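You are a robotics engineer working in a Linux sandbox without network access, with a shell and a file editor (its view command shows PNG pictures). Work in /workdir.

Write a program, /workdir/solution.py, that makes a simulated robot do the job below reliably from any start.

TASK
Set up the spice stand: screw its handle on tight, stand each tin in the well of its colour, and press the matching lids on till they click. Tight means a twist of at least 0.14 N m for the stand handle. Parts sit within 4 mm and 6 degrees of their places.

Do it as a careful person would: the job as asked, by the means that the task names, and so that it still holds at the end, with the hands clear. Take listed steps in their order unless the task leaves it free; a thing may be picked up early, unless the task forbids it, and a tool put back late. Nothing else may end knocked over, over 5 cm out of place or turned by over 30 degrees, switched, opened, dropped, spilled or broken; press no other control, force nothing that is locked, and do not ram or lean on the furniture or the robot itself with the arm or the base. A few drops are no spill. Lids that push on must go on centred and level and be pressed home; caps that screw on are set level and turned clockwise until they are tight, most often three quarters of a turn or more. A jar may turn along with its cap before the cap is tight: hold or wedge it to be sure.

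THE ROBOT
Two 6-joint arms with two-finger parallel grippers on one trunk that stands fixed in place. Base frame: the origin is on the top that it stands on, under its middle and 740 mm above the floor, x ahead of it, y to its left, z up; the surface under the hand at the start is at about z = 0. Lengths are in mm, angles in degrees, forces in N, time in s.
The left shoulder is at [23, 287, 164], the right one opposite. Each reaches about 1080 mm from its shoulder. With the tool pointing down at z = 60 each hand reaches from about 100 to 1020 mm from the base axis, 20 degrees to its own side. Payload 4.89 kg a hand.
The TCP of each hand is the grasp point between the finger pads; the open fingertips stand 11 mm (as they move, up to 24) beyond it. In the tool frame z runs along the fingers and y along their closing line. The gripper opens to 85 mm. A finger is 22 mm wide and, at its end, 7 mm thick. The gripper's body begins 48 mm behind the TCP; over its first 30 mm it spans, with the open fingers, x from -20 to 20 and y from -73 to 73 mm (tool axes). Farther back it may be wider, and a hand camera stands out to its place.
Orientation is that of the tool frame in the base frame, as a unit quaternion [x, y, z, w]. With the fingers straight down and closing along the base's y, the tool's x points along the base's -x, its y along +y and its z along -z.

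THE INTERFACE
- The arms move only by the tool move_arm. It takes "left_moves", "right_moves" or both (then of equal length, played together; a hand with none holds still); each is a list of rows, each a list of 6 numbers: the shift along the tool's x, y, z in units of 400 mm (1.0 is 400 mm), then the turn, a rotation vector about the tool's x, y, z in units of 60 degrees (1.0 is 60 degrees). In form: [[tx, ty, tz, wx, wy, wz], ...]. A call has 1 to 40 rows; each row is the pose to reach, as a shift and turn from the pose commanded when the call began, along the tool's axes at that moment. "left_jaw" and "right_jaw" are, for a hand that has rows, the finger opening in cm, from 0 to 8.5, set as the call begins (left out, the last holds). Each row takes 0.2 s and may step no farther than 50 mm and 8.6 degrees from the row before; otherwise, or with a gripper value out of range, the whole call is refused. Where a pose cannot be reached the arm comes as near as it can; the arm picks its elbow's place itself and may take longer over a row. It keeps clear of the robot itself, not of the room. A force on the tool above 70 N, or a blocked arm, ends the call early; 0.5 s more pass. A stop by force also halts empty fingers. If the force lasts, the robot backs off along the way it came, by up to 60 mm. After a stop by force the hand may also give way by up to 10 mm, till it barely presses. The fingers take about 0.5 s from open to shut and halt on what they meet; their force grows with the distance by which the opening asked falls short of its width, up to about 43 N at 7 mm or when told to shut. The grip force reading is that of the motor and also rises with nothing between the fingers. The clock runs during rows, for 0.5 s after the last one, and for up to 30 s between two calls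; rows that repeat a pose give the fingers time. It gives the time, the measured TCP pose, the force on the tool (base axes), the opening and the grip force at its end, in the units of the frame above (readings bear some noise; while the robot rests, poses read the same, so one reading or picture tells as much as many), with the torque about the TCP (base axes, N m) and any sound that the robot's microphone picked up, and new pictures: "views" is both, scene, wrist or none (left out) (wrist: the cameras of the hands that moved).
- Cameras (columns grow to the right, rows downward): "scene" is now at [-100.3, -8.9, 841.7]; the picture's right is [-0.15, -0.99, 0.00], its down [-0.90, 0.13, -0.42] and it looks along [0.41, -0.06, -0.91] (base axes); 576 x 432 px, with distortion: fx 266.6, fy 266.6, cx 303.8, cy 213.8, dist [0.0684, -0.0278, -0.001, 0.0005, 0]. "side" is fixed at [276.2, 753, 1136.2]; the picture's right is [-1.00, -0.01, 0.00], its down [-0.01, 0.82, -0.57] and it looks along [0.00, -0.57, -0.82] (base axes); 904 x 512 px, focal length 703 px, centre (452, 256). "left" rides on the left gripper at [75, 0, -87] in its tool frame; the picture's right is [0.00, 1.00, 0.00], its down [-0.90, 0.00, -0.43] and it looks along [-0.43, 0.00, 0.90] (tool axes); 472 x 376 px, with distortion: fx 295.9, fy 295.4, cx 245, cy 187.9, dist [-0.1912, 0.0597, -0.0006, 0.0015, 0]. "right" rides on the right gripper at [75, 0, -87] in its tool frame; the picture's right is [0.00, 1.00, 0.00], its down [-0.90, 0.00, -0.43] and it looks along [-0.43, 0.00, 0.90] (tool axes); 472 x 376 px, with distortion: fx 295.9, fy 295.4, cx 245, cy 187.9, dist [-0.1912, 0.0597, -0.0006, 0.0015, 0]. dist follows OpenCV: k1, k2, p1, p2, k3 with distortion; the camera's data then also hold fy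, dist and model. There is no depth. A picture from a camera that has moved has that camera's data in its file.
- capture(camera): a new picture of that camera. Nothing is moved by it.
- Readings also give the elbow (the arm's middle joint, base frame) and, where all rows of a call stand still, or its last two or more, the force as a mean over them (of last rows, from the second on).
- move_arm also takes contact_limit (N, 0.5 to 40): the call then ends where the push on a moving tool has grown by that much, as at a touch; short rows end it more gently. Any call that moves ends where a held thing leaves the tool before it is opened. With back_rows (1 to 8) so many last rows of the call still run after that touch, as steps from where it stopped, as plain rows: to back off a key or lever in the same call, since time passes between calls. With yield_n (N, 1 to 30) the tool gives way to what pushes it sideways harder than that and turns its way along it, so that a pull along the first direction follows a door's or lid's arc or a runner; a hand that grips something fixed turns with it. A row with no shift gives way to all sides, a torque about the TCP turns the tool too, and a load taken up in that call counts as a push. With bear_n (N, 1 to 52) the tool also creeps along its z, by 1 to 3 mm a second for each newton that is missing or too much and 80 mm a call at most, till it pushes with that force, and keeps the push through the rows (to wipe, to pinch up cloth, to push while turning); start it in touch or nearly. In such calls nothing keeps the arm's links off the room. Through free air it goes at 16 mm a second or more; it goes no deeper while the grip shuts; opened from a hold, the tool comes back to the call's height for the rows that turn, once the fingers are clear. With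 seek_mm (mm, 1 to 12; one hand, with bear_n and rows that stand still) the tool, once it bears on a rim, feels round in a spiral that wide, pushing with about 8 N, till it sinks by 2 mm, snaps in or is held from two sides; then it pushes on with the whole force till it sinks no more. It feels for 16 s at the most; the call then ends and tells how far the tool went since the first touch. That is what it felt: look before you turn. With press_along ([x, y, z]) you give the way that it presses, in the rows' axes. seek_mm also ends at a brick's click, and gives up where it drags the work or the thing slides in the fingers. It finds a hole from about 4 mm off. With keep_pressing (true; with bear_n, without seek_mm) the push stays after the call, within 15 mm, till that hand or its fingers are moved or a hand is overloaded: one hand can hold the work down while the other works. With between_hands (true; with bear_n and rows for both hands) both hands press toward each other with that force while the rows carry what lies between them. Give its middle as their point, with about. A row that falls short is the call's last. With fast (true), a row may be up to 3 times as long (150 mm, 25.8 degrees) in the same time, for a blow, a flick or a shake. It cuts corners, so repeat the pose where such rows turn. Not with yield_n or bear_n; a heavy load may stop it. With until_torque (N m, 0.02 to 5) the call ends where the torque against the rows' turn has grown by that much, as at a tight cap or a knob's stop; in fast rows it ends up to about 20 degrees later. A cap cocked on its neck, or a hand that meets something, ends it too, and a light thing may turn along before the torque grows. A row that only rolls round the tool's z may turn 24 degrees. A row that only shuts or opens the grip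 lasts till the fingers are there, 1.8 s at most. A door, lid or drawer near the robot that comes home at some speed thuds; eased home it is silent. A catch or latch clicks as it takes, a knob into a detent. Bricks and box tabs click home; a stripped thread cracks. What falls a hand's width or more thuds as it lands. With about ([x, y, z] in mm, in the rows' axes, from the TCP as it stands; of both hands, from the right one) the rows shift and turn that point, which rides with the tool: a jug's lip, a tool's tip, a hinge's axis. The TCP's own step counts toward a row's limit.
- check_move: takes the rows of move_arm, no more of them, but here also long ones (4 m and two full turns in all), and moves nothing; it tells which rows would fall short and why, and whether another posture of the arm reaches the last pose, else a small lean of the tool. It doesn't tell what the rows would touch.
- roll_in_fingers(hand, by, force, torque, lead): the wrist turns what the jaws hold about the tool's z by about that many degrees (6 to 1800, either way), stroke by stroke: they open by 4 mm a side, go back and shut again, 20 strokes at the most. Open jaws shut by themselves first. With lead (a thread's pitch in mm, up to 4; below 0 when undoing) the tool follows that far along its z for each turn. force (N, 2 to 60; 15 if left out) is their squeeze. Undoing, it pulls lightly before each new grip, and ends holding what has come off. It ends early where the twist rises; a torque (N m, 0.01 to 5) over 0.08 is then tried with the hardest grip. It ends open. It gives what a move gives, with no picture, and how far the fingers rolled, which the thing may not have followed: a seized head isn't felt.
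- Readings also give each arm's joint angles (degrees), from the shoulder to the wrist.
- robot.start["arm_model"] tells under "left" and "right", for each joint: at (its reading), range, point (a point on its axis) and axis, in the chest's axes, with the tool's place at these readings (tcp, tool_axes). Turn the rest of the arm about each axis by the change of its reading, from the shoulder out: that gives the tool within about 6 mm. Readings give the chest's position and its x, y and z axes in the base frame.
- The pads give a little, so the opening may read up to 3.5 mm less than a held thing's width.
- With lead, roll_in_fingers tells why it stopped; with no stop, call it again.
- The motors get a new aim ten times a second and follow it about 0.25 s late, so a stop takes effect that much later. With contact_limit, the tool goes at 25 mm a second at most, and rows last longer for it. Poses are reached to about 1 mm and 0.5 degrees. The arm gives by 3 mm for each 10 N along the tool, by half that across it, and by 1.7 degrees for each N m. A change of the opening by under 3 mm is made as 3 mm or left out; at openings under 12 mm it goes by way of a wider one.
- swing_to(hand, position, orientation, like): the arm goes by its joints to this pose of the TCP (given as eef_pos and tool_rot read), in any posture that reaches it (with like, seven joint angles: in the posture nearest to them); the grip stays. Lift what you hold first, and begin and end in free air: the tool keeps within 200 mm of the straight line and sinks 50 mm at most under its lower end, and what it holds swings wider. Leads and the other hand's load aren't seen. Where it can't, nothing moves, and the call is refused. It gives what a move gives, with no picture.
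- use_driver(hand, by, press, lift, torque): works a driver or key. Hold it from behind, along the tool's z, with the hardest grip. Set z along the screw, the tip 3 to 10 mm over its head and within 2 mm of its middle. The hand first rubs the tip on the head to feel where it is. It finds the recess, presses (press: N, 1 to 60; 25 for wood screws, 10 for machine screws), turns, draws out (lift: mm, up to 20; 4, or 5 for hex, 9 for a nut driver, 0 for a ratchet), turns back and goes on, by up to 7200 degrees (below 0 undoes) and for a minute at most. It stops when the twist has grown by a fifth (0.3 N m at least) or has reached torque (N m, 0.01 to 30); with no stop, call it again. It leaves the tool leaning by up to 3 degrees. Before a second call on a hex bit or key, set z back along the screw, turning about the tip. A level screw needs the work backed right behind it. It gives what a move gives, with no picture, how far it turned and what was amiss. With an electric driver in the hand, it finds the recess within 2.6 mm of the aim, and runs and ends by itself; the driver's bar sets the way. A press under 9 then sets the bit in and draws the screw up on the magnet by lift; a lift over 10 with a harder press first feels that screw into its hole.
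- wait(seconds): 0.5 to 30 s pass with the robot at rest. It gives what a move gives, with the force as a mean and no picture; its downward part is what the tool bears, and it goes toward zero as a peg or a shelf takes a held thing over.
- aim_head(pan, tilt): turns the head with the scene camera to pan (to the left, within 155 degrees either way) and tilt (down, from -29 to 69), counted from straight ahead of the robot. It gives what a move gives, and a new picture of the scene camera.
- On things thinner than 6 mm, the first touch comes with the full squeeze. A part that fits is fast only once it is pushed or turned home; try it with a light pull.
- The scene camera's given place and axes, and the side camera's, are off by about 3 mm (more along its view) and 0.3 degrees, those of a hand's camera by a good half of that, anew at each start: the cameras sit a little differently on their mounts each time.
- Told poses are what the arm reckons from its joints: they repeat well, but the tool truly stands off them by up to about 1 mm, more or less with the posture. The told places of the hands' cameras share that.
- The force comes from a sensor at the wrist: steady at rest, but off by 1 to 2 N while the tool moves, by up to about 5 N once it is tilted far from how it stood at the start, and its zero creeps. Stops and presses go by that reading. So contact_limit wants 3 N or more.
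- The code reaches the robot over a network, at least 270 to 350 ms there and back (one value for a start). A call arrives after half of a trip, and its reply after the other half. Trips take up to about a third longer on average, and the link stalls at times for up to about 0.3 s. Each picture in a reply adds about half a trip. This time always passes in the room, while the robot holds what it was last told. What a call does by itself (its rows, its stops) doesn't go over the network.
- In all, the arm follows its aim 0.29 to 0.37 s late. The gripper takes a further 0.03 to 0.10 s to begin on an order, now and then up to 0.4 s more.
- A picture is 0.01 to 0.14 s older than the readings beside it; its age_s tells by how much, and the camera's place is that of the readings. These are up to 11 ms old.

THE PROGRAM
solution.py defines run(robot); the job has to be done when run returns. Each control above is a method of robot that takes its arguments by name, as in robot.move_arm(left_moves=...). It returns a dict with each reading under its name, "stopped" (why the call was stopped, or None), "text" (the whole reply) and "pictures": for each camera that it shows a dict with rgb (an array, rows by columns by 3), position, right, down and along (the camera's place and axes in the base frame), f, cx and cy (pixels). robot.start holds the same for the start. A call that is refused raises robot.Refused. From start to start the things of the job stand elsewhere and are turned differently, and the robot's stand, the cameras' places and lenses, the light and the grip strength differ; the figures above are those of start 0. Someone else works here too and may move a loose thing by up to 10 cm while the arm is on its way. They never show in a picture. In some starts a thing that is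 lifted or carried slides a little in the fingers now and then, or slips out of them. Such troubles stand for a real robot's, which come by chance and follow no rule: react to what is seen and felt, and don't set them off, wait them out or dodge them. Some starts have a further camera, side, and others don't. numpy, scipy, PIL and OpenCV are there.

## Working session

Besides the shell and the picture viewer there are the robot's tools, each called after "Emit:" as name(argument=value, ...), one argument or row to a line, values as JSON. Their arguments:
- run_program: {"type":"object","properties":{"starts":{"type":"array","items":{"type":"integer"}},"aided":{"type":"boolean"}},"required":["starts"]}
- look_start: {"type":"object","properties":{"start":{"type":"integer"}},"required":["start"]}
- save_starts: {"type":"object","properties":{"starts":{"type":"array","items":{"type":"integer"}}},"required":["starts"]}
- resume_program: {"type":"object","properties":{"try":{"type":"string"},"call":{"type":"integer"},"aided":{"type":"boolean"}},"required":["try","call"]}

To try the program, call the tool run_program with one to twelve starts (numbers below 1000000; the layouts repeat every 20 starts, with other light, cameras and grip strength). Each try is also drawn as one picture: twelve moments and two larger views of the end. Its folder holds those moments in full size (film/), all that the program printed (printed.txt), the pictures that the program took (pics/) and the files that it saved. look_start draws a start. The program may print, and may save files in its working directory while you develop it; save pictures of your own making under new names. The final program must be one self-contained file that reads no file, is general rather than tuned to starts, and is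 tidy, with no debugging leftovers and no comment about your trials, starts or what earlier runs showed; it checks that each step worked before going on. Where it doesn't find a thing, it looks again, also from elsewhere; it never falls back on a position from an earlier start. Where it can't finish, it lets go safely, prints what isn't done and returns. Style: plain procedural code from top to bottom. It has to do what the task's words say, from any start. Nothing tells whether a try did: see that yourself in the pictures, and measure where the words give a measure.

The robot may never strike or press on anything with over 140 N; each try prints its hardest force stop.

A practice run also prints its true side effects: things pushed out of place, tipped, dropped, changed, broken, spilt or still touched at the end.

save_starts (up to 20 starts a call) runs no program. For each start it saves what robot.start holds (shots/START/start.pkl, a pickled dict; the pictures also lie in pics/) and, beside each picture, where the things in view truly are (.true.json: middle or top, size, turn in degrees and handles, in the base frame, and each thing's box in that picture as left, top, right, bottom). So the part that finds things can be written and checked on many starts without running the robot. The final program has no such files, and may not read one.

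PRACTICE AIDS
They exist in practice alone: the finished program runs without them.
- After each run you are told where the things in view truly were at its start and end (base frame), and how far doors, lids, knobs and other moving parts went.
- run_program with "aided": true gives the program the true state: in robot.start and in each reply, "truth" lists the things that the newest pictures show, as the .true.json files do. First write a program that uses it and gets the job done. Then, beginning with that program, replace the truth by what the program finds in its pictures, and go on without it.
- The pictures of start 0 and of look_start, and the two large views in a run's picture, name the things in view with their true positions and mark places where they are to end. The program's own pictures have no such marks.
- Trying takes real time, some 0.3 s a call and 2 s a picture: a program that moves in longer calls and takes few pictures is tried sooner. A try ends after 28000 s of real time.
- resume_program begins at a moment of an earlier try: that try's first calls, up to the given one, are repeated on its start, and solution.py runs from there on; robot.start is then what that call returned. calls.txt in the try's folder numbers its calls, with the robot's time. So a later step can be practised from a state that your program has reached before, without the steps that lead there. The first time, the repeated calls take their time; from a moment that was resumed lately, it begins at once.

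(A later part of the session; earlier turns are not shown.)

```bash
cd /workdir && cat src/50_work.py src/90_debug.py
```

```text
# ---------------------------------------------------------------- looking about

def look(job, hand):
    view = view_of(job, hand, job['robot'].capture(camera=hand)['pictures'][hand])
    view['white'] = job['white'][hand] = board_white(job, view)
    return view


def look_past_load(job, hand):
    """A view with whatever the hand holds measured afresh and blanked out."""
    view = look(job, hand)
    if job['load'][hand] is None:
        return view
    tool = tool_pose(job, hand)
    part = in_hand(view, moved(tool, job['load'][hand]))
    job['load'][hand] = moved(np.linalg.inv(tool), part)
    return clear_of(view, [part])


def look_down_on(job, hands, spot, height):
    """A view of a spot from above, or None if no hand can get there."""
    poses = []
    for pitch in (0, 20, 35):
        for yaw in range(-180, 180, 30):
            poses.append(camera_pose(spot + height * Z - height * np.tan(np.radians(pitch)) * heading(yaw) * 0.6, yaw, pitch))
    poses = np.array(poses)
    arrived = go_to_best(job, ranked(job, hands, [(poses, 85)], np.repeat([0.0, 1, 3], 12)), poses)
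    return arrived and look_past_load(job, arrived[0])


def survey(job):
    """Find the board, the leaflet and the stand, calibrate both cameras, and find the parts. Returns whether that worked."""
    for hand in SIDE:
        start = tool_pose(job, hand)
        slide(job, hand, shift([min(410 - start[0, 3], 0), 0, 300 - start[2, 3]]) @ start)
    views = []
    for offset in ((0, 0, 0), (-50, 60, -30)):
        for hand, side in SIDE.items():
            make_way(job, hand, 0)
            for x, y, z, pitch in OVERVIEWS:
                if travel(job, hand, camera_pose(np.add((x, y, z), offset) * (1, side, 1), 0, pitch)):
                    views.append(look(job, hand))
        board = find_flat('board', (340, 0, 0), views, 96, 160, np.arange(-8, 9, 2.0))
        for view in views:
            view['white'] = board_white(dict(job, board=board), view)
        stand = find_stand(job, views, board['at'] + BOARD_TOP * Z, 136)
        if min(support(board, views)[0], support(stand, views)[0]) > 0.4:
            break
    else:
        return False
    job.update(board=board, stand=stand)
    job['leaflet'] = dict(find_flat('leaflet', board['at'] + 188 * X, views, 16, 160, np.arange(-9, 10, 3.0)), half=LEAFLET_HALF)
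    for hand in ('right', 'left'):
        close = [view for view in views if view['hand'] == hand][-1:]
        make_way(job, hand, 0)
        for yaw in (-90, 0, 90):
            if travel(job, hand, shift(stand['at'] + 155 * Z) @ turn(Z, yaw) @ turn(Y, 180) @ shift(10 * X)):
                close.append(look(job, hand))
        job['stand'] = calibrate(job, hand, close)
    for view in views:
        view['pose'] = view['told'] @ job['mount'][view['hand']]
    job['board'] = fit(board, views, STANDING)
    job['clutter'] = find_cloth(job, on_the_table(job, views, []))
    take_stock(job, views)
    return True


def search(job, name, near):
    """Look for a part: round about a place first, then all over the table. Returns whether it was found."""
    spots = grid((180, 400, 560), np.arange(-560, 561, 225)) + job['board']['at'] * Y
    spots = [near * [1, 1, 0]] + sorted(spots, key=lambda spot: np.linalg.norm(spot - near))
    views = []
    for k, spot in enumerate(spots):
        for height, aside in ((330, 0), (300, 70))[:1 + (k == 0)]:
            view = look_down_on(job, hands_for(spot), spot - aside * np.sign(spot[1]) * Y, height)
            views += [view] if view else []
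        if views:
            check_stand(job, views[-2:])
            take_stock(job, views[-3:])
        if name in job['parts']:
            return True
    return False


def check_stand(job, views):
    """Measure the stand again if it is in view; find it anew if it has moved. Returns whether it was seen."""
    bare = [clear_of(view, job['parts'].values()) for view in views]
    stand = fit(job['stand'], bare, (3, 3, 0.01, 0.001, 0.001, 3))
    share, seen = support(stand, bare)
    if seen < 300:
        return False
    if share < 0.3:
        stand = find_stand(job, views, job['stand']['at'], 120)
        if support(stand, views)[0] < 0.3:
            return False
    follow_stand(job, stand)
    return True


def examine(job, name, views):
    """Measure a loose part from close by. If it isn't there, it is forgotten. Returns whether it was there."""
    known = job['parts'].pop(name)
    mine = unhidden(job, views, known)
    afresh = try_kind(job, known['kind'], middle(known) * [1, 1, 0], mine, softened(mine, 1.8))
    if known['kind'] != 'handle' and afresh['axis'] @ known['axis'] < 0:
        afresh = reversed_part(afresh)
    part = max((settle(job, known, mine), settle(job, afresh, mine)), key=lambda part: evidence(part, mine))
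    share, seen = likeness(part, mine)
    if share < 0.3 or seen < 60:
        return False
    if part['kind'] != 'handle':
        costs = colour_costs(part, mine)
        if costs[COLOURS.index(name.split()[0])] > costs.min() + 2:
            return False
    job['parts'][name] = right_way_round(part, name, mine)
    return True


# ---------------------------------------------------------------- taking and setting down

def holds(job, hand):
    return job['load'][hand] is not None and opening_of(job, hand) > job['width'] - 4


def let_go(job, hand, spare=14):
    """Open the jaws on the held part and note where it stands."""
    if holds(job, hand):
        job['parts'][job['held']] = moved(tool_pose(job, hand), job['load'][hand])
    job['load'][hand], job['held'] = None, None
    set_jaw(job, hand, job['width'] + spare)


def back_off(job, hand, distance):
    slide(job, hand, tool_pose(job, hand) @ shift(-distance * Z))


def pick(job, name, slant):
    """Take a part at this slant and lift it. Returns the hand that holds it, or None."""
    hands, near = hands_for(job['parts'][name]['at']), None
    for _ in range(4):
        before = job['parts'][name]
        poses, opening, choices = plan_grasp(job, name, before, slant, hands, near)
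        arrived = go_to_best(job, choices, poses @ shift(-75 * Z), opening)
        if not arrived:
            return None
        hand, near = arrived[0], poses[arrived[1]]
        views = [look(job, hand)]
        there = examine(job, name, views)
        take_stock(job, views)
        if name not in job['parts'] or angle(job['parts'][name]['axis'], Z) - angle(before['axis'], Z) > 45:
            return None
        poses, opening, choices = plan_grasp(job, name, job['parts'][name], slant, [hand], near)
        way, spin = difference(near, poses[choices[0][2]]) if choices else (99 * X, X)
        if there and np.linalg.norm(way) < 12 and np.linalg.norm(spin) < 25:
            break
    else:
        return None
    grasp = poses[choices[0][2]]
    if move(job, hand, [*line(tool_pose(job, hand), grasp @ shift(-65 * Z)), *line(grasp @ shift(-65 * Z), grasp @ shift(-38 * Z))], opening):
        return None
    if not examine(job, name, views + [look(job, hand)]):
        back_off(job, hand, 40)
        return None
    poses, opening, choices = plan_grasp(job, name, job['parts'][name], slant, [hand], grasp)
    if not choices or np.linalg.norm(difference(grasp, poses[choices[0][2]])[1]) > 25:
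        back_off(job, hand, 40)
        return None
    return grip(job, hand, name, poses[choices[0][2]], grip_width(kind_of(name), slant))


def grip(job, hand, name, grasp, width):
    """Go down round the part, shut the jaws and lift it. Returns the hand if it holds the part."""
    opening = opening_of(job, hand)
    slide(job, hand, grasp @ shift(-34 * Z))
    slide(job, hand, grasp, 5, contact_limit=5)
    if np.linalg.norm(difference(tool_pose(job, hand), grasp)[0]) < 3.5:
        set_jaw(job, hand, 0)
        if abs(opening_of(job, hand) - width) < 3.5:
            load = moved(np.linalg.inv(tool_pose(job, hand)), job['parts'].pop(name))
            axis = unit(load['axis'] * [1, 0, 1])
            load.update(at=middle(load) * [1, 0, 1] - axis * HEIGHT[load['kind']] / 2, axis=axis)
            job['load'][hand], job['held'], job['width'] = load, name, opening_of(job, hand)
            slide(job, hand, shift(30 * Z) @ tool_pose(job, hand))
            if holds(job, hand):
                look_past_load(job, hand)
            return hand
        set_jaw(job, hand, opening)
    back_off(job, hand, 60)
    return None


def carried_to(job, hand, at):
    """The pose, nearest to the present one, in which the held part stands upright at this place."""
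    tool = tool_pose(job, hand)
    part = moved(tool, job['load'][hand])
    return shift(at) @ turn(unit(np.cross(part['axis'], Z)), angle(part['axis'], Z)) @ shift(-part['at']) @ tool


def set_down(job, hand):
    """Set the held part down on a free spot: upright if the hand can do that, else lying."""
    for lying in (False, True, False):
        poses, choices = plan_set_down(job, hand, lying) if holds(job, hand) else (None, [])
        arrived = choices and go_to_best(job, choices, shift(25 * Z) @ poses)
        if arrived and holds(job, hand):
            goal = poses[arrived[1]]
            spot = moved(goal, job['load'][hand])['at']
            look_past_load(job, hand)
            if not lying:
                goal = carried_to(job, hand, spot)
                slide(job, hand, shift(20 * Z) @ goal)
            slide(job, hand, shift(6 * Z) @ goal, 5, contact_limit=4) or slide(job, hand, shift(-4 * Z) @ goal, 1, contact_limit=3)
            break
    else:
        if holds(job, hand):
            slide(job, hand, tool_pose(job, hand) - shift(Z * tool_pose(job, hand)[2, 3]) + np.eye(4), 5, contact_limit=4)
    let_go(job, hand)
    back_off(job, hand, 60)


def fetch(job, name):
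    """Get the part into a hand, held from its top; find it and stand it up first if need be. Returns the hand, or None."""
    for _ in range(8):
        if name not in job['parts'] and not search(job, name, job['last'].get(name, job['stand']['at'])):
            return None
        part = job['parts'][name]
        job['last'][name] = middle(part)
        slants = (0,) * bool(part['axis'][2] > 0.7) + slants_for(part)
        slant = next((s for s in slants if plan_grasp(job, name, part, s, hands_for(part['at']))[2]), None)
        if slant is None:
            del job['parts'][name]
            continue
        hand = pick(job, name, slant)
        if hand and slant == 0 and part['axis'][2] > 0 and holds(job, hand):
            return hand
        if hand:
            set_down(job, hand)
            job['last'][name] = tool_pose(job, hand)[:3, 3]
    return None


# ---------------------------------------------------------------- putting together

def seat_of(job, name):
    """Where the part's foot comes to rest: on the well's floor, round its tin, or on the start of the stud's thread."""
    if name == 'handle':
        return job['stand']['at'] + (STUD_HEIGHT - ENTRY['handle']) * Z
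    colour, kind = name.split()
    return well(job['stand'], colour) if kind == 'tin' else top_of(job['parts'][colour + ' tin']) - ENTRY['lid'] * Z


def measure_seat(job, name, views):
    """Measure the stand, and for a lid its tin too. Returns whether they were seen."""
    if not check_stand(job, views):
        return False
    if kind_of(name) != 'lid':
        return True
    tin = name.replace('lid', 'tin')
    mine = unhidden(job, views, job['parts'][tin])
    job['parts'][tin] = fit(job['parts'][tin], mine, (3, 3, 0.1, 0.001, 0.001, 0.001))
    return support(job['parts'][tin], mine)[0] > 0.2


def bring_over(job, hand, name):
    """Carry the part to above its seat and look at both. Returns that view, or None."""
    entry = ENTRY[kind_of(name)]
    skip = ['stand', name.replace('lid', 'tin')]
    for _ in range(4):
        seat, load = seat_of(job, name), job['load'][hand]
        poses = placings(load, seat)
        stages = [(shift(rise * Z) @ poses, job['width'] + 12) for rise in (0, 25, entry + 55)]
        if not go_to_best(job, ranked(job, [hand], stages, np.zeros(len(poses)), skip), stages[-1][0]) or not holds(job, hand):
            return None
        view = look_past_load(job, hand)
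        if not measure_seat(job, name, [view]):
            wide = look_down_on(job, [hand], job['stand']['at'], 330)
            if not wide or not check_stand(job, [wide]):
                return None
        elif np.linalg.norm(seat_of(job, name) - seat) < 5 and angle(load['axis'], job['load'][hand]['axis']) < 5:
            return view
    return None


def short_of_seat(job, hand, name):
    return (moved(tool_pose(job, hand), job['load'][hand])['at'] - seat_of(job, name))[2]


def insert(job, hand, name):
    """Line the part up and lower it gently onto its seat. Returns whether it got there."""
    entry = ENTRY[kind_of(name)]
    for miss in ((0, 0), (0, 0), (0.9, 0), (-0.9, 0), (0, 0.9), (0, -0.9)):
        if miss == (0, 0):
            above = bring_over(job, hand, name)
        if not above:
            return False
        slide(job, hand, carried_to(job, hand, seat_of(job, name) + (entry + 10) * Z))
        if not holds(job, hand) or not measure_seat(job, name, [above, look_past_load(job, hand)]):
            return False
        aim = seat_of(job, name) + tool_pose(job, hand)[:3, :2] @ miss * [1, 1, 0]
        for _ in range(3):
            goal = carried_to(job, hand, aim + (entry + 2.5) * Z)
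            if np.linalg.norm(difference(tool_pose(job, hand), goal)[0]) < 0.35 or slide(job, hand, goal):
                break
        goal = carried_to(job, hand, aim)
        if not slide(job, hand, shift((entry - 4) * Z) @ goal, 0.7, contact_limit=3):
            slide(job, hand, shift(-1.5 * Z) @ goal, 1.5, contact_limit=4)
        if not holds(job, hand):
            return False
        if short_of_seat(job, hand, name) < 4:
            return True
        slide(job, hand, shift(12 * Z) @ tool_pose(job, hand))
    return False


def twist_on(job, hand):
    """The torque, in N m, with which the hand turns its load clockwise."""
    return job['now'][hand + '_moment'][2]


def screw_tight(job, hand):
    """Turn the handle home and then tighten it with the hardest grip. Returns whether the twist got high enough."""
    for _ in range(8):
        job['now'] = job['robot'].roll_in_fingers(hand=hand, by=240, force=20, torque=0.2, lead=PITCH)
        if job['now']['stopped']:
            break
    set_jaw(job, hand, 0)
    twists = []
    for _ in range(20):
        move(job, hand, [tool_pose(job, hand) @ turn(Z, 3)] * 3)
        twists.append(twist_on(job, hand))
        if len(twists) > 1 and np.mean(twists[-2:]) > TIGHT:
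            return True
    return False


def press_home(job, hand):
    """Press the lid down in the jaws. Returns whether it clicked."""
    start = tool_pose(job, hand)
    slide(job, hand, shift(-11 * Z) @ start, 1, contact_limit=24)
    slide(job, hand, shift(Z * (start - tool_pose(job, hand))[2, 3] * 0.5) @ tool_pose(job, hand))
    return 'snap' in job['heard'] or 'click' in job['heard']


def in_place(job, name, views):
    """Measure a part that was put on the stand. Returns whether it is seen to sit where it belongs."""
    part = job['parts'][name]
    mine = unhidden(job, views, part)
    loose = fit(part, mine, LOOSE)
    level = fit(part, mine, (3, 3, 0.1, 0.001, 0.001, 0.001))
    job['parts'][name] = level
    share = support(level, mine)[0]
    return share > max(0.25, support(loose, mine)[0] - 0.1) and np.linalg.norm(level['at'] - part['at']) < 4


def put_on(job, hand, name):
    """Fit the held part to the stand. Returns whether it is seen to be in place, and tight or clicked home."""
    job['heard'] = ''
    if not insert(job, hand, name):
        set_down(job, hand)
        job['last'][name] = tool_pose(job, hand)[:3, 3]
        return False
    seat, kind = seat_of(job, name), kind_of(name)
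    fast = kind == 'tin' or (press_home(job, hand) if kind == 'lid' else screw_tight(job, hand))
    let_go(job, hand, 11)
    job['parts'][name] = {'kind': kind, 'at': seat - THREAD * Z * (kind == 'handle'), 'axis': Z}
    if kind == 'tin':
        job['parts'][name]['sunk'] = ENTRY['tin']
    job['placed'].add(name)
    slide(job, hand, shift(70 * Z) @ tool_pose(job, hand))
    views = [look(job, hand)]
    check_stand(job, views)
    return in_place(job, name, views) and fast


def run(robot):
    job = {'robot': robot, 'now': robot.start, 'heard': '', 'parts': {}, 'last': {}, 'placed': set(), 'clutter': [],
           'held': None, 'width': 0.0, 'load': dict.fromkeys(SIDE), 'stand': None,
           'board': {'kind': 'board', 'at': np.array([310.0, 0, 0]), 'axis': Z, 'yaw': 0.0},
           'leaflet': {'at': np.array([470.0, 0, 0]), 'yaw': 0.0, 'half': 400},
           'mount': {hand: np.eye(4) for hand in SIDE}, 'white': {hand: np.full(3, 190.0) for hand in SIDE}}
    done = []
    if survey(job):
        for name in NAMES:
            for _ in range(4):
                hand = fetch(job, name)
                if hand and put_on(job, hand, name):
                    done.append(name)
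                if not hand or name in job['placed']:
                    break
    for hand in SIDE:
        park(job, hand)
    print('Not done: ' + ', '.join(name for name in NAMES if name not in done) if len(done) < len(NAMES) else 'All done.')


# ======== development only
import pickle, time, functools
_run = run
_log = []
_depth = [0]
def _short(n): return n.replace(' spice tin',' tin').replace(' tin lid',' lid').replace('stand handle','handle').replace('spice stand','stand')
class _Spy:
    def __init__(s, r): s.r = r; s.n = 0; s.t = 0; s.truth = {}; s.Refused = r.Refused; s.start = r.start; s.last = r.start
    def __getattr__(s, k):
        f = getattr(s.r, k)
        def g(**kw):
            s.n += 1
            try: out = f(**kw)
            except s.Refused as e: _say('REFUSED', k, e); raise
            s.t = out.get('t', s.t)
            if 't' in out: s.last = out
            for t in out.get('truth', []): s.truth[_short(t['name'])] = t
            if k != 'check_move':
                odd = [l for l in out['text'].split('\n') if not l.startswith(('left_', 'right_', 't:', 'chest', 'head p', 'left joints', 'right joints', 'stops so', 'taken', 'truth', 'strokes')) and l.strip()]
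                odd = [l.replace('the force on the tool changed by as much as was asked', 'TOUCH').split('; the commanded')[0] for l in odd]
                h = kw.get('hand') or ('left' if 'left_moves' in kw else 'right')
                if odd and k != 'capture': _say('   !', k, odd, out.get(h + '_eef_pos'), 'F', out.get(h + '_wrist_force'), 'Mz', out.get(h + '_moment', [0] * 3)[2], 'w', out.get(h + '_gripper_width'))
            elif 'would fall short' in out['text']: _say('   ! check', out['text'][:200].replace('\n', ' '))
            return out
        return g
_spy = None
def _say(*a):
    print(f'[{_spy.n} {_spy.t:.0f}s]' + ' ' * _depth[0], *a, flush=True)
def _p(part):
    return f"{middle(part).round(1).tolist()} tilt {angle(part['axis'], Z):.0f}"
def _tr(name):
    t = _spy.truth.get(name); return f"true {t['centre']} {t['tilt']}" if t else ''
def _wrap(fname, after=None):
    f = globals()[fname]
    def g(*a, **k):
        _depth[0] += 1
        try: out = f(*a, **k)
        finally: _depth[0] -= 1
        if after: after(out, *a, **k)
        return out
    globals()[fname] = g
def _snap(job): return pickle.loads(pickle.dumps({k: v for k, v in job.items() if k not in ('robot', 'now')} | {'now': {k: v for k, v in job['now'].items() if k.startswith(('left', 'right'))}}))
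_view_of = view_of
def view_of(job, hand, picture):
    v = _view_of(job, hand, picture); v['n'] = _spy.n
    _log.append({'n': _spy.n, 'hand': hand, 'job': _snap(job), 'truth': dict(_spy.truth)}); return v
def _state(job, tag):
    pickle.dump({'n': _spy.n, 'job': _snap(job)}, open(f'state_{_spy.n}.pk', 'wb')); pickle.dump(_log, open('log.pk', 'wb'))
_wrap('survey', lambda o, job: (_say('survey', o, {h: np.r_[difference(np.eye(4), m)].round(1).tolist() for h, m in job['mount'].items()}, 'stand', job['stand']['at'].round(1), round(job['stand']['yaw']), 'missing', [n for n in NAMES if n not in job['parts']]), _state(job, 's')))
_wrap('search', lambda o, job, name, near: _say('SEARCH', name, o, _p(job['parts'][name]) if o else '', _tr(name)))
_wrap('examine', lambda o, job, name, views: _say('examine', name, o, (_p(job['parts'][name]), round(float(likeness(job['parts'][name], unhidden(job, views, job['parts'][name]))[0]), 2)) if o else 'GONE', _tr(name)))
_wrap('pick', lambda o, job, name, slant: _say('pick', name, slant, o or 'FAILED', job['width']))
_wrap('in_hand', lambda o, view, part: _say('in hand', (view['tool'][:3, :3].T @ (middle(o) - middle(part))).round(1), f"swivel {angle(o['axis'], part['axis']):.1f}", round(float(support(o, [view])[0]), 2), _p(o)))
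_wrap('set_down', lambda o, job, hand: _say('set down', tool_pose(job, hand)[:3, 3].round()))
_wrap('measure_seat', lambda o, job, name, views: _say('seat', o, seat_of(job, name).round(1), 'stand', job['stand']['at'].round(1), round(job['stand']['yaw'], 1), round(float(support(job['stand'], [clear_of(v, job['parts'].values()) for v in views])[0]), 2)))
_wrap('short_of_seat', lambda o, job, hand, name: _say('short' if o < 4 else 'CAUGHT', round(o, 1), 'off', (tool_pose(job, hand)[:3, :3].T @ (moved(tool_pose(job, hand), job['load'][hand])['at'] - seat_of(job, name)))[:2].round(1), 'F', job['now'][hand + '_wrist_force']))
_wrap('twist_on', lambda o, job, hand: _say('twist', o))
_wrap('in_place', lambda o, job, name, views: _say('in place', name, o, _p(job['parts'][name]), round(float(support(job['parts'][name], unhidden(job, views, job['parts'][name]))[0]), 2), _tr(name)))
_wrap('put_on', lambda o, job, hand, name: (_say('== put_on', name, o or 'FAILED'), _state(job, name)))
_wrap('route', lambda o, job, hand, goal, *a: o is None and _say('NO ROUTE', hand, tool_pose(job, hand)[:3, 3].round(), goal[:3, 3].round()))
_wrap('find_stand', lambda o, job, views, *a: _say('find stand', o['at'].round(), round(o['yaw']), round(float(support(o, views)[0]), 2)))
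_wrap('name_parts', lambda o, job, views, found, names: _say('NAMING', len(found), len(names), 'missing', [n for n in NAMES if n not in job['parts'] and n != job['held']]))
def run(robot):
    global _spy
    _spy = _Spy(robot); t0 = time.process_time()
    try: (globals().get('_experiment') or _run)(_spy)
    finally:
        pickle.dump(_log, open('log.pk', 'wb')); _say('cpu', round(time.process_time() - t0))
```

```bash
cd /workdir && cat src/30_see.py
```

```text
# ---------------------------------------------------------------- pictures

def camera_on_tool():
    return shift(CAMERA_AT) @ turn(Y, -CAMERA_LEAN) @ turn(Z, 90)


def view_of(job, hand, picture):
    """A hand camera's picture with what is needed to measure in it."""
    told = shift(picture['position'])
    told[:3, :3] = Rotation.from_matrix(np.stack([picture[k] for k in ('right', 'down', 'along')], 1)).as_matrix()
    rgb = picture['rgb'].astype(np.float32)
    red, green, blue = np.moveaxis(cv2.GaussianBlur(rgb, (0, 0), 0.7), -1, 0)
    light = (red + green + blue) / 3
    tones = np.stack([light, (red - green) / (light + 50), (green - blue) / (light + 50)], -1)
    gx, gy = (cv2.Sobel(tones, cv2.CV_32F, *order) for order in ((1, 0), (0, 1)))
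    grain = np.percentile(np.hypot(gx, gy), 35, axis=(0, 1)).astype(np.float32)
    gx, gy = (g / (5 * np.maximum(grain, np.float32([4, 0.015, 0.015]))) for g in (gx, gy))
    slopes = np.concatenate([gx, gy], -1)
    tensor = cv2.GaussianBlur(np.stack([dot(gx, gx) - dot(gy, gy), 2 * dot(gx, gy), dot(slopes, slopes)], -1), (0, 0), 0.6)
    edges = tensor[..., :2] / (cv2.dilate(tensor[..., 2], np.ones((3, 3))) + 0.7)[..., None]
    view = {'hand': hand, 'told': told, 'pose': told @ job['mount'][hand], 'rgb': rgb, 'slopes': slopes,
            'edges': edges, 'dist': picture['dist'],
            'focal': np.array([picture['f'], picture['fy']]), 'centre': np.array([picture['cx'], picture['cy']]),
            'tool': told @ np.linalg.inv(camera_on_tool()), 'opening': opening_of(job, hand)}
    view['clear'] = np.zeros(rgb.shape[:2], np.uint8)
    view['clear'][3:-3, 3:-3] = 1
    fingers = hand_balls(view['opening'])[:-4] + [0, 0, 0, 2]
    for finger in np.split(fingers, 2):
        for piece in (finger[:14], finger[12:-1]):
            cover(view, view['clear'], apply(view['tool'], piece[:, :3]), piece[:, 3])
    view['clear'][-22:] = 0
    other = arm_rods(OTHER[hand], tool_pose(job, OTHER[hand]))
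    own = arm_chain(hand, joints_for(hand, view['tool']))[1][:5]
    for link in np.vstack([other, own, fixed_rods(job)[:3]]):
        if np.isfinite(link).all():
            cover(view, view['clear'], link[:3] + np.outer(np.linspace(-1, 1, 9), link[3:6] * link[6]), link[7] + link[8] + 9)
    return view


def project(view, points):
    p = (points - view['pose'][:3, 3]) @ view['pose'][:3, :3]
    x, y = np.moveaxis(np.clip(p[..., :2] / np.maximum(p[..., 2:], 1e-3), -3, 3), -1, 0)
    k1, k2, p1, p2, k3 = view['dist']
    r = x * x + y * y
    gain = 1 + r * (k1 + r * (k2 + r * k3)) + 2 * (p1 * y + p2 * x)
    return view['centre'] + view['focal'] * np.stack([x * gain + p2 * r, y * gain + p1 * r], -1)


def sample(image, pixels):
    flat = pixels.reshape(-1, pixels.shape[-2], 2).astype(np.float32)
    return cv2.remap(image, flat, None, cv2.INTER_LINEAR).reshape(pixels.shape[:-1] + image.shape[2:])


def cover(view, mask, centres, radii):
    """Blank the outline of these balls in the mask."""
    ray = unit(centres - view['pose'][:3, 3])
    across = unit(np.cross(ray, view['pose'][:3, 0]))
    ring = heading(np.arange(0, 360, 30))[:, None]
    rim = centres + (ring[..., :1] * across + ring[..., 1:2] * np.cross(ray, across)) * np.reshape(radii, (-1, 1))
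    pixels = project(view, rim[:, ray @ view['pose'][:3, 2] > 0.45]).reshape(-1, 2)
    if len(pixels):
        cv2.fillConvexPoly(mask, cv2.convexHull(pixels.round().astype(np.int32)), 0)


def pose_of(thing):
    return frame(thing['at'], thing['axis']) @ turn(Z, thing.get('yaw', 0))


def round_lines(section, eye, step):
    """The lines that a round thing shows from the eye, in its own axes: points, and the stretch of line at each."""
    h, r, marked = np.array(section, float).T
    side = unit(np.c_[np.diff(r), np.diff(h)])
    far, bearing = np.hypot(eye[0], eye[1]), np.degrees(np.arctan2(eye[1], eye[0]))
    count = int(2 * np.pi * r.max() / step)
    out = heading((np.arange(count) + 0.5) * 360 / count)
    facing = (side[:, 1:] * (out @ eye - r[:-1, None]) - side[:, :1] * (eye[2] - h[:-1, None])) / np.linalg.norm(eye)
    bend = side[:-1, 0] * side[1:, 1] - side[:-1, 1] * side[1:, 0]
    first, second = facing[:-1], facing[1:]
    marks = np.where(bend[:, None] > 0, np.maximum(first, second) > 0, np.minimum(first, second) > 0.03)
    ring, k = np.nonzero((marks & (marked[1:-1, None] > 0)) | ((bend[:, None] > 0) & (first * second < 0)))
    width = np.where(facing < 0, 1, np.minimum(facing * np.hypot(np.diff(r), np.diff(h))[:, None] * 100 / np.linalg.norm(eye), 1))
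    apart = (width[ring, k] + width[ring + 1, k]) / 2
    points = [out[k] * r[ring + 1, None] + h[ring + 1, None] * Z]
    lines = [np.cross(Z, out[k]) * (apart * r[ring + 1])[:, None] * 2 * np.pi / count]
    for j in np.flatnonzero(side[:, 1] > 0):
        cosine = (r[j] + side[j, 0] / side[j, 1] * (eye[2] - h[j])) / max(far, 1e-3)
        if abs(cosine) < 1:
            pieces = int(np.hypot(h[j + 1] - h[j], r[j + 1] - r[j]) / step) + 1
            for way in heading(bearing + np.degrees(np.arccos(cosine)) * np.array([-1, 1])):
                piece = ((r[j + 1] - r[j]) * way + (h[j + 1] - h[j]) * Z) / pieces
                points.append(r[j] * way + h[j] * Z + np.outer(np.arange(pieces) + 0.5, piece))
                lines.append(np.tile(piece, (pieces, 1)))
    return np.vstack(points), np.vstack(lines)


def straight_lines(corners, step):
    points, lines = [], []
    for a, b in zip(corners, corners[1:]):
        pieces = int(np.linalg.norm(b - a) / step) + 1
        points.append(a + np.outer(np.arange(pieces) + 0.5, b - a) / pieces)
        lines.append(np.tile((b - a) / pieces, (pieces, 1)))
    return np.vstack(points), np.vstack(lines)


def lines_of(thing, view, step):
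    """The thing's lines in this view: points, the way across the line at each, and the length that each stands for."""
    pose, kind = pose_of(thing), thing['kind']
    eye = (view['pose'][:3, 3] - pose[:3, 3]) @ pose[:3, :3]
    if kind == 'board':
        corners = np.array([(1, 1, 1), (1, -1, 1), (-1, -1, 1), (-1, 1, 1), (1, 1, 1)]) * np.r_[BOARD_HALF, BOARD_TOP]
        points, lines = straight_lines(corners, step)
    elif kind == 'leaflet':
        corners = np.array([(1, 1, 1), (0, 1, 0), (0, -1, 0), (1, -1, 1)]) * [LEAFLET_LEAN, LEAFLET_HALF, LEAFLET_TOP]
        points, lines = straight_lines(corners, step)
    else:
        points, lines = round_lines(SECTION[kind], eye, step)
    if kind == 'stand':
        for name, offset in [('well', WELL_RING * heading(60 * k)) for k in range(6)] + [('disc', 0)]:
            more = round_lines(SECTION[name], eye - offset, step)
            points, lines = np.vstack([points, more[0] + offset]), np.vstack([lines, more[1]])
    if 'sunk' in thing:
        points, lines = points[points[:, 2] > thing['sunk']], lines[points[:, 2] > thing['sunk']]
    if kind == 'handle':
        h, r, _ = np.array(SECTION[kind]).T
        share = (h - points[:, 2:]) / (eye[2] - points[:, 2:] + 1e-6)
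        passing = np.linalg.norm(points[:, None, :2] + share[..., None] * (eye - points)[:, None, :2], axis=-1)
        seen = ~((share > 1e-3) & (passing < r - 0.5)).any(-1)
        points, lines = points[seen], lines[seen]
    across = np.cross(lines, unit(points - eye)) @ pose[:3, :3].T
    return apply(pose, points), unit(across), np.linalg.norm(across, axis=-1)


def clear_of(view, things):
    """The view with these parts blanked out."""
    clear = view['clear'].copy()
    for part in things:
        balls = part_balls(part)
        cover(view, clear, balls[:, :3], balls[:, 3] + 4)
    return dict(view, clear=clear)


def measure(view, thing, reach):
    """For points on the thing's lines: the way across, pixels a mm, how far off an edge lies (pixels), and its weight."""
    size = np.linalg.norm(thing['at'] - view['pose'][:3, 3]) / view['focal'][0]
    points, across, length = lines_of(thing, view, np.clip(3 * size, 1.5, 5))
    pixels = project(view, points)
    seen = (sample(view['clear'], pixels[None])[0] > 0) if len(points) else []
    points, across, length, pixels = points[seen], across[seen], length[seen], pixels[seen]
    if not len(points):
        return points, across, length, length, length
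    normal = project(view, points + across) - pixels
    scale = np.linalg.norm(normal, axis=-1)
    normal = unit(normal)[:, None]
    offsets = np.arange(-reach - 1, reach + 1.1)
    spots = pixels[:, None] + normal * offsets[:, None]
    slopes = sample(view['slopes'], spots)
    over = slopes[..., :3] * normal[..., :1] + slopes[..., 3:] * normal[..., 1:]
    strength = np.sqrt(np.maximum(2 * dot(over, over) - dot(slopes, slopes), 0))
    before, here, after = strength[:, :-2], strength[:, 1:-1], strength[:, 2:]
    misses = offsets[1:-1] + np.clip((after - before) / (2 * np.maximum(2 * here - before - after, 1e-6)), -0.5, 0.5)
    worth = (here >= before) * (here > after) * sample(view['clear'], spots[:, 1:-1]) * (here / (here + 1)) ** 2
    best = np.arange(len(points)), np.argmax(worth * np.exp(-(misses / (reach + 1)) ** 2), 1)
    return points, across, scale, misses[best], worth[best] * length * scale / 3


def solve(rows, misses, weights, slack, so_far, spread):
    """The change that best removes the misses, wild ones set aside, held back by the slack."""
    change = np.zeros(len(slack))
    hold = 1 / np.square(slack)
    for width in (2, 1.4, 1, 1):
        trust = weights / (1 + ((misses - rows @ change) / (spread * width)) ** 2) ** 2
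        change = np.linalg.solve(rows.T @ (rows * trust[:, None]) + np.diag(hold), rows.T @ (trust * misses) - hold * so_far)
    return change


def levers(points, across, scale, pose):
    """How many pixels each point moves across its line for a mm along, or a degree about, each axis of the pose."""
    spin = np.radians(np.cross(points - pose[:3, 3], across))
    return np.c_[across @ pose[:3, :3], spin @ pose[:3, :3]] * scale[:, None]


def nudged(thing, pivot, change):
    motion = pivot @ shift(change[:3]) @ turn(change[3:], 1.0) @ np.linalg.inv(pivot)
    if 'yaw' in thing:
        return dict(thing, at=apply(motion, [thing['at']])[0], yaw=thing['yaw'] + change[5])
    return moved(motion, thing)


def fit(thing, views, slack, reaches=(5, 3, 2, 2), axes=np.eye(4)):
    """Shift and turn the thing till its lines lie on the pictures' edges. Slack: how far it may go along and about the axes."""
    so_far = np.zeros(6)
    for reach in reaches:
        pivot = axes.copy()
        pivot[:3, 3] = middle(thing) if thing['kind'] in HEIGHT else thing['at']
        points, across, scale, misses, weights = map(np.concatenate, zip(*(measure(view, thing, reach) for view in views)))
        change = solve(levers(points, across, scale, pivot), misses, weights, slack, so_far, 0.4 * reach)
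        so_far += change
        thing = nudged(thing, pivot, change)
    return thing


def calibrate(job, hand, views):
    """Find how the camera sits on this hand, from views of the stand with the hand turned different ways."""
    stand, so_far = job['stand'], np.zeros(12)
    for reach in (8, 6, 4, 3, 2, 2, 2):
        rows, misses, weights = [], [], []
        for view in views:
            points, across, scale, miss, weight = measure(view, stand, reach)
            rows.append(np.c_[levers(points, across, scale, shift(stand['at'])), -levers(points, across, scale, view['pose'])])
            misses.append(miss)
            weights.append(weight)
        slack = [20, 20, 0.01, 0.001, 0.001, 5, 1.5, 1.5, 3, 0.2, 0.2, 0.2]
        change = solve(np.vstack(rows), np.concatenate(misses), np.concatenate(weights), slack, so_far, 0.4 * reach)
        so_far += change
        stand = nudged(stand, shift(stand['at']), change[:6])
        job['mount'][hand] = job['mount'][hand] @ shift(change[6:9]) @ turn(change[9:], 1.0)
        for view in views:
            view['pose'] = view['told'] @ job['mount'][hand]
    return stand


def colour_at(views, points, normals):
    """The middle colour, with the board's as 1, of those of the points that face a camera; None if too few do."""
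    colours = []
    for view in views:
        pixels = project(view, points)[None]
        facing = dot(unit(view['pose'][:3, 3] - points), normals) > 0.3
        colours.append(sample(view['rgb'], pixels)[facing & (sample(view['clear'], pixels) > 0)] / view['white'])
    colours = np.vstack(colours)
    return np.median(colours, 0) if len(colours) > 8 else None


def side_colour(part, views, heights):
    out = np.tile(heading(np.arange(0, 360, 10)), (len(heights), 1))
    points = out * RADIUS[part['kind']] + np.repeat(heights, 36)[:, None] * Z
    return colour_at(views, apply(pose_of(part), points), out @ pose_of(part)[:3, :3].T)


def face_colour(at, normal, views, radius=17):
    points = np.vstack([heading(np.arange(0, 360, 20)) * radius * share for share in (0.4, 0.7, 1)])
    return colour_at(views, apply(frame(at, normal), points), normal)
```

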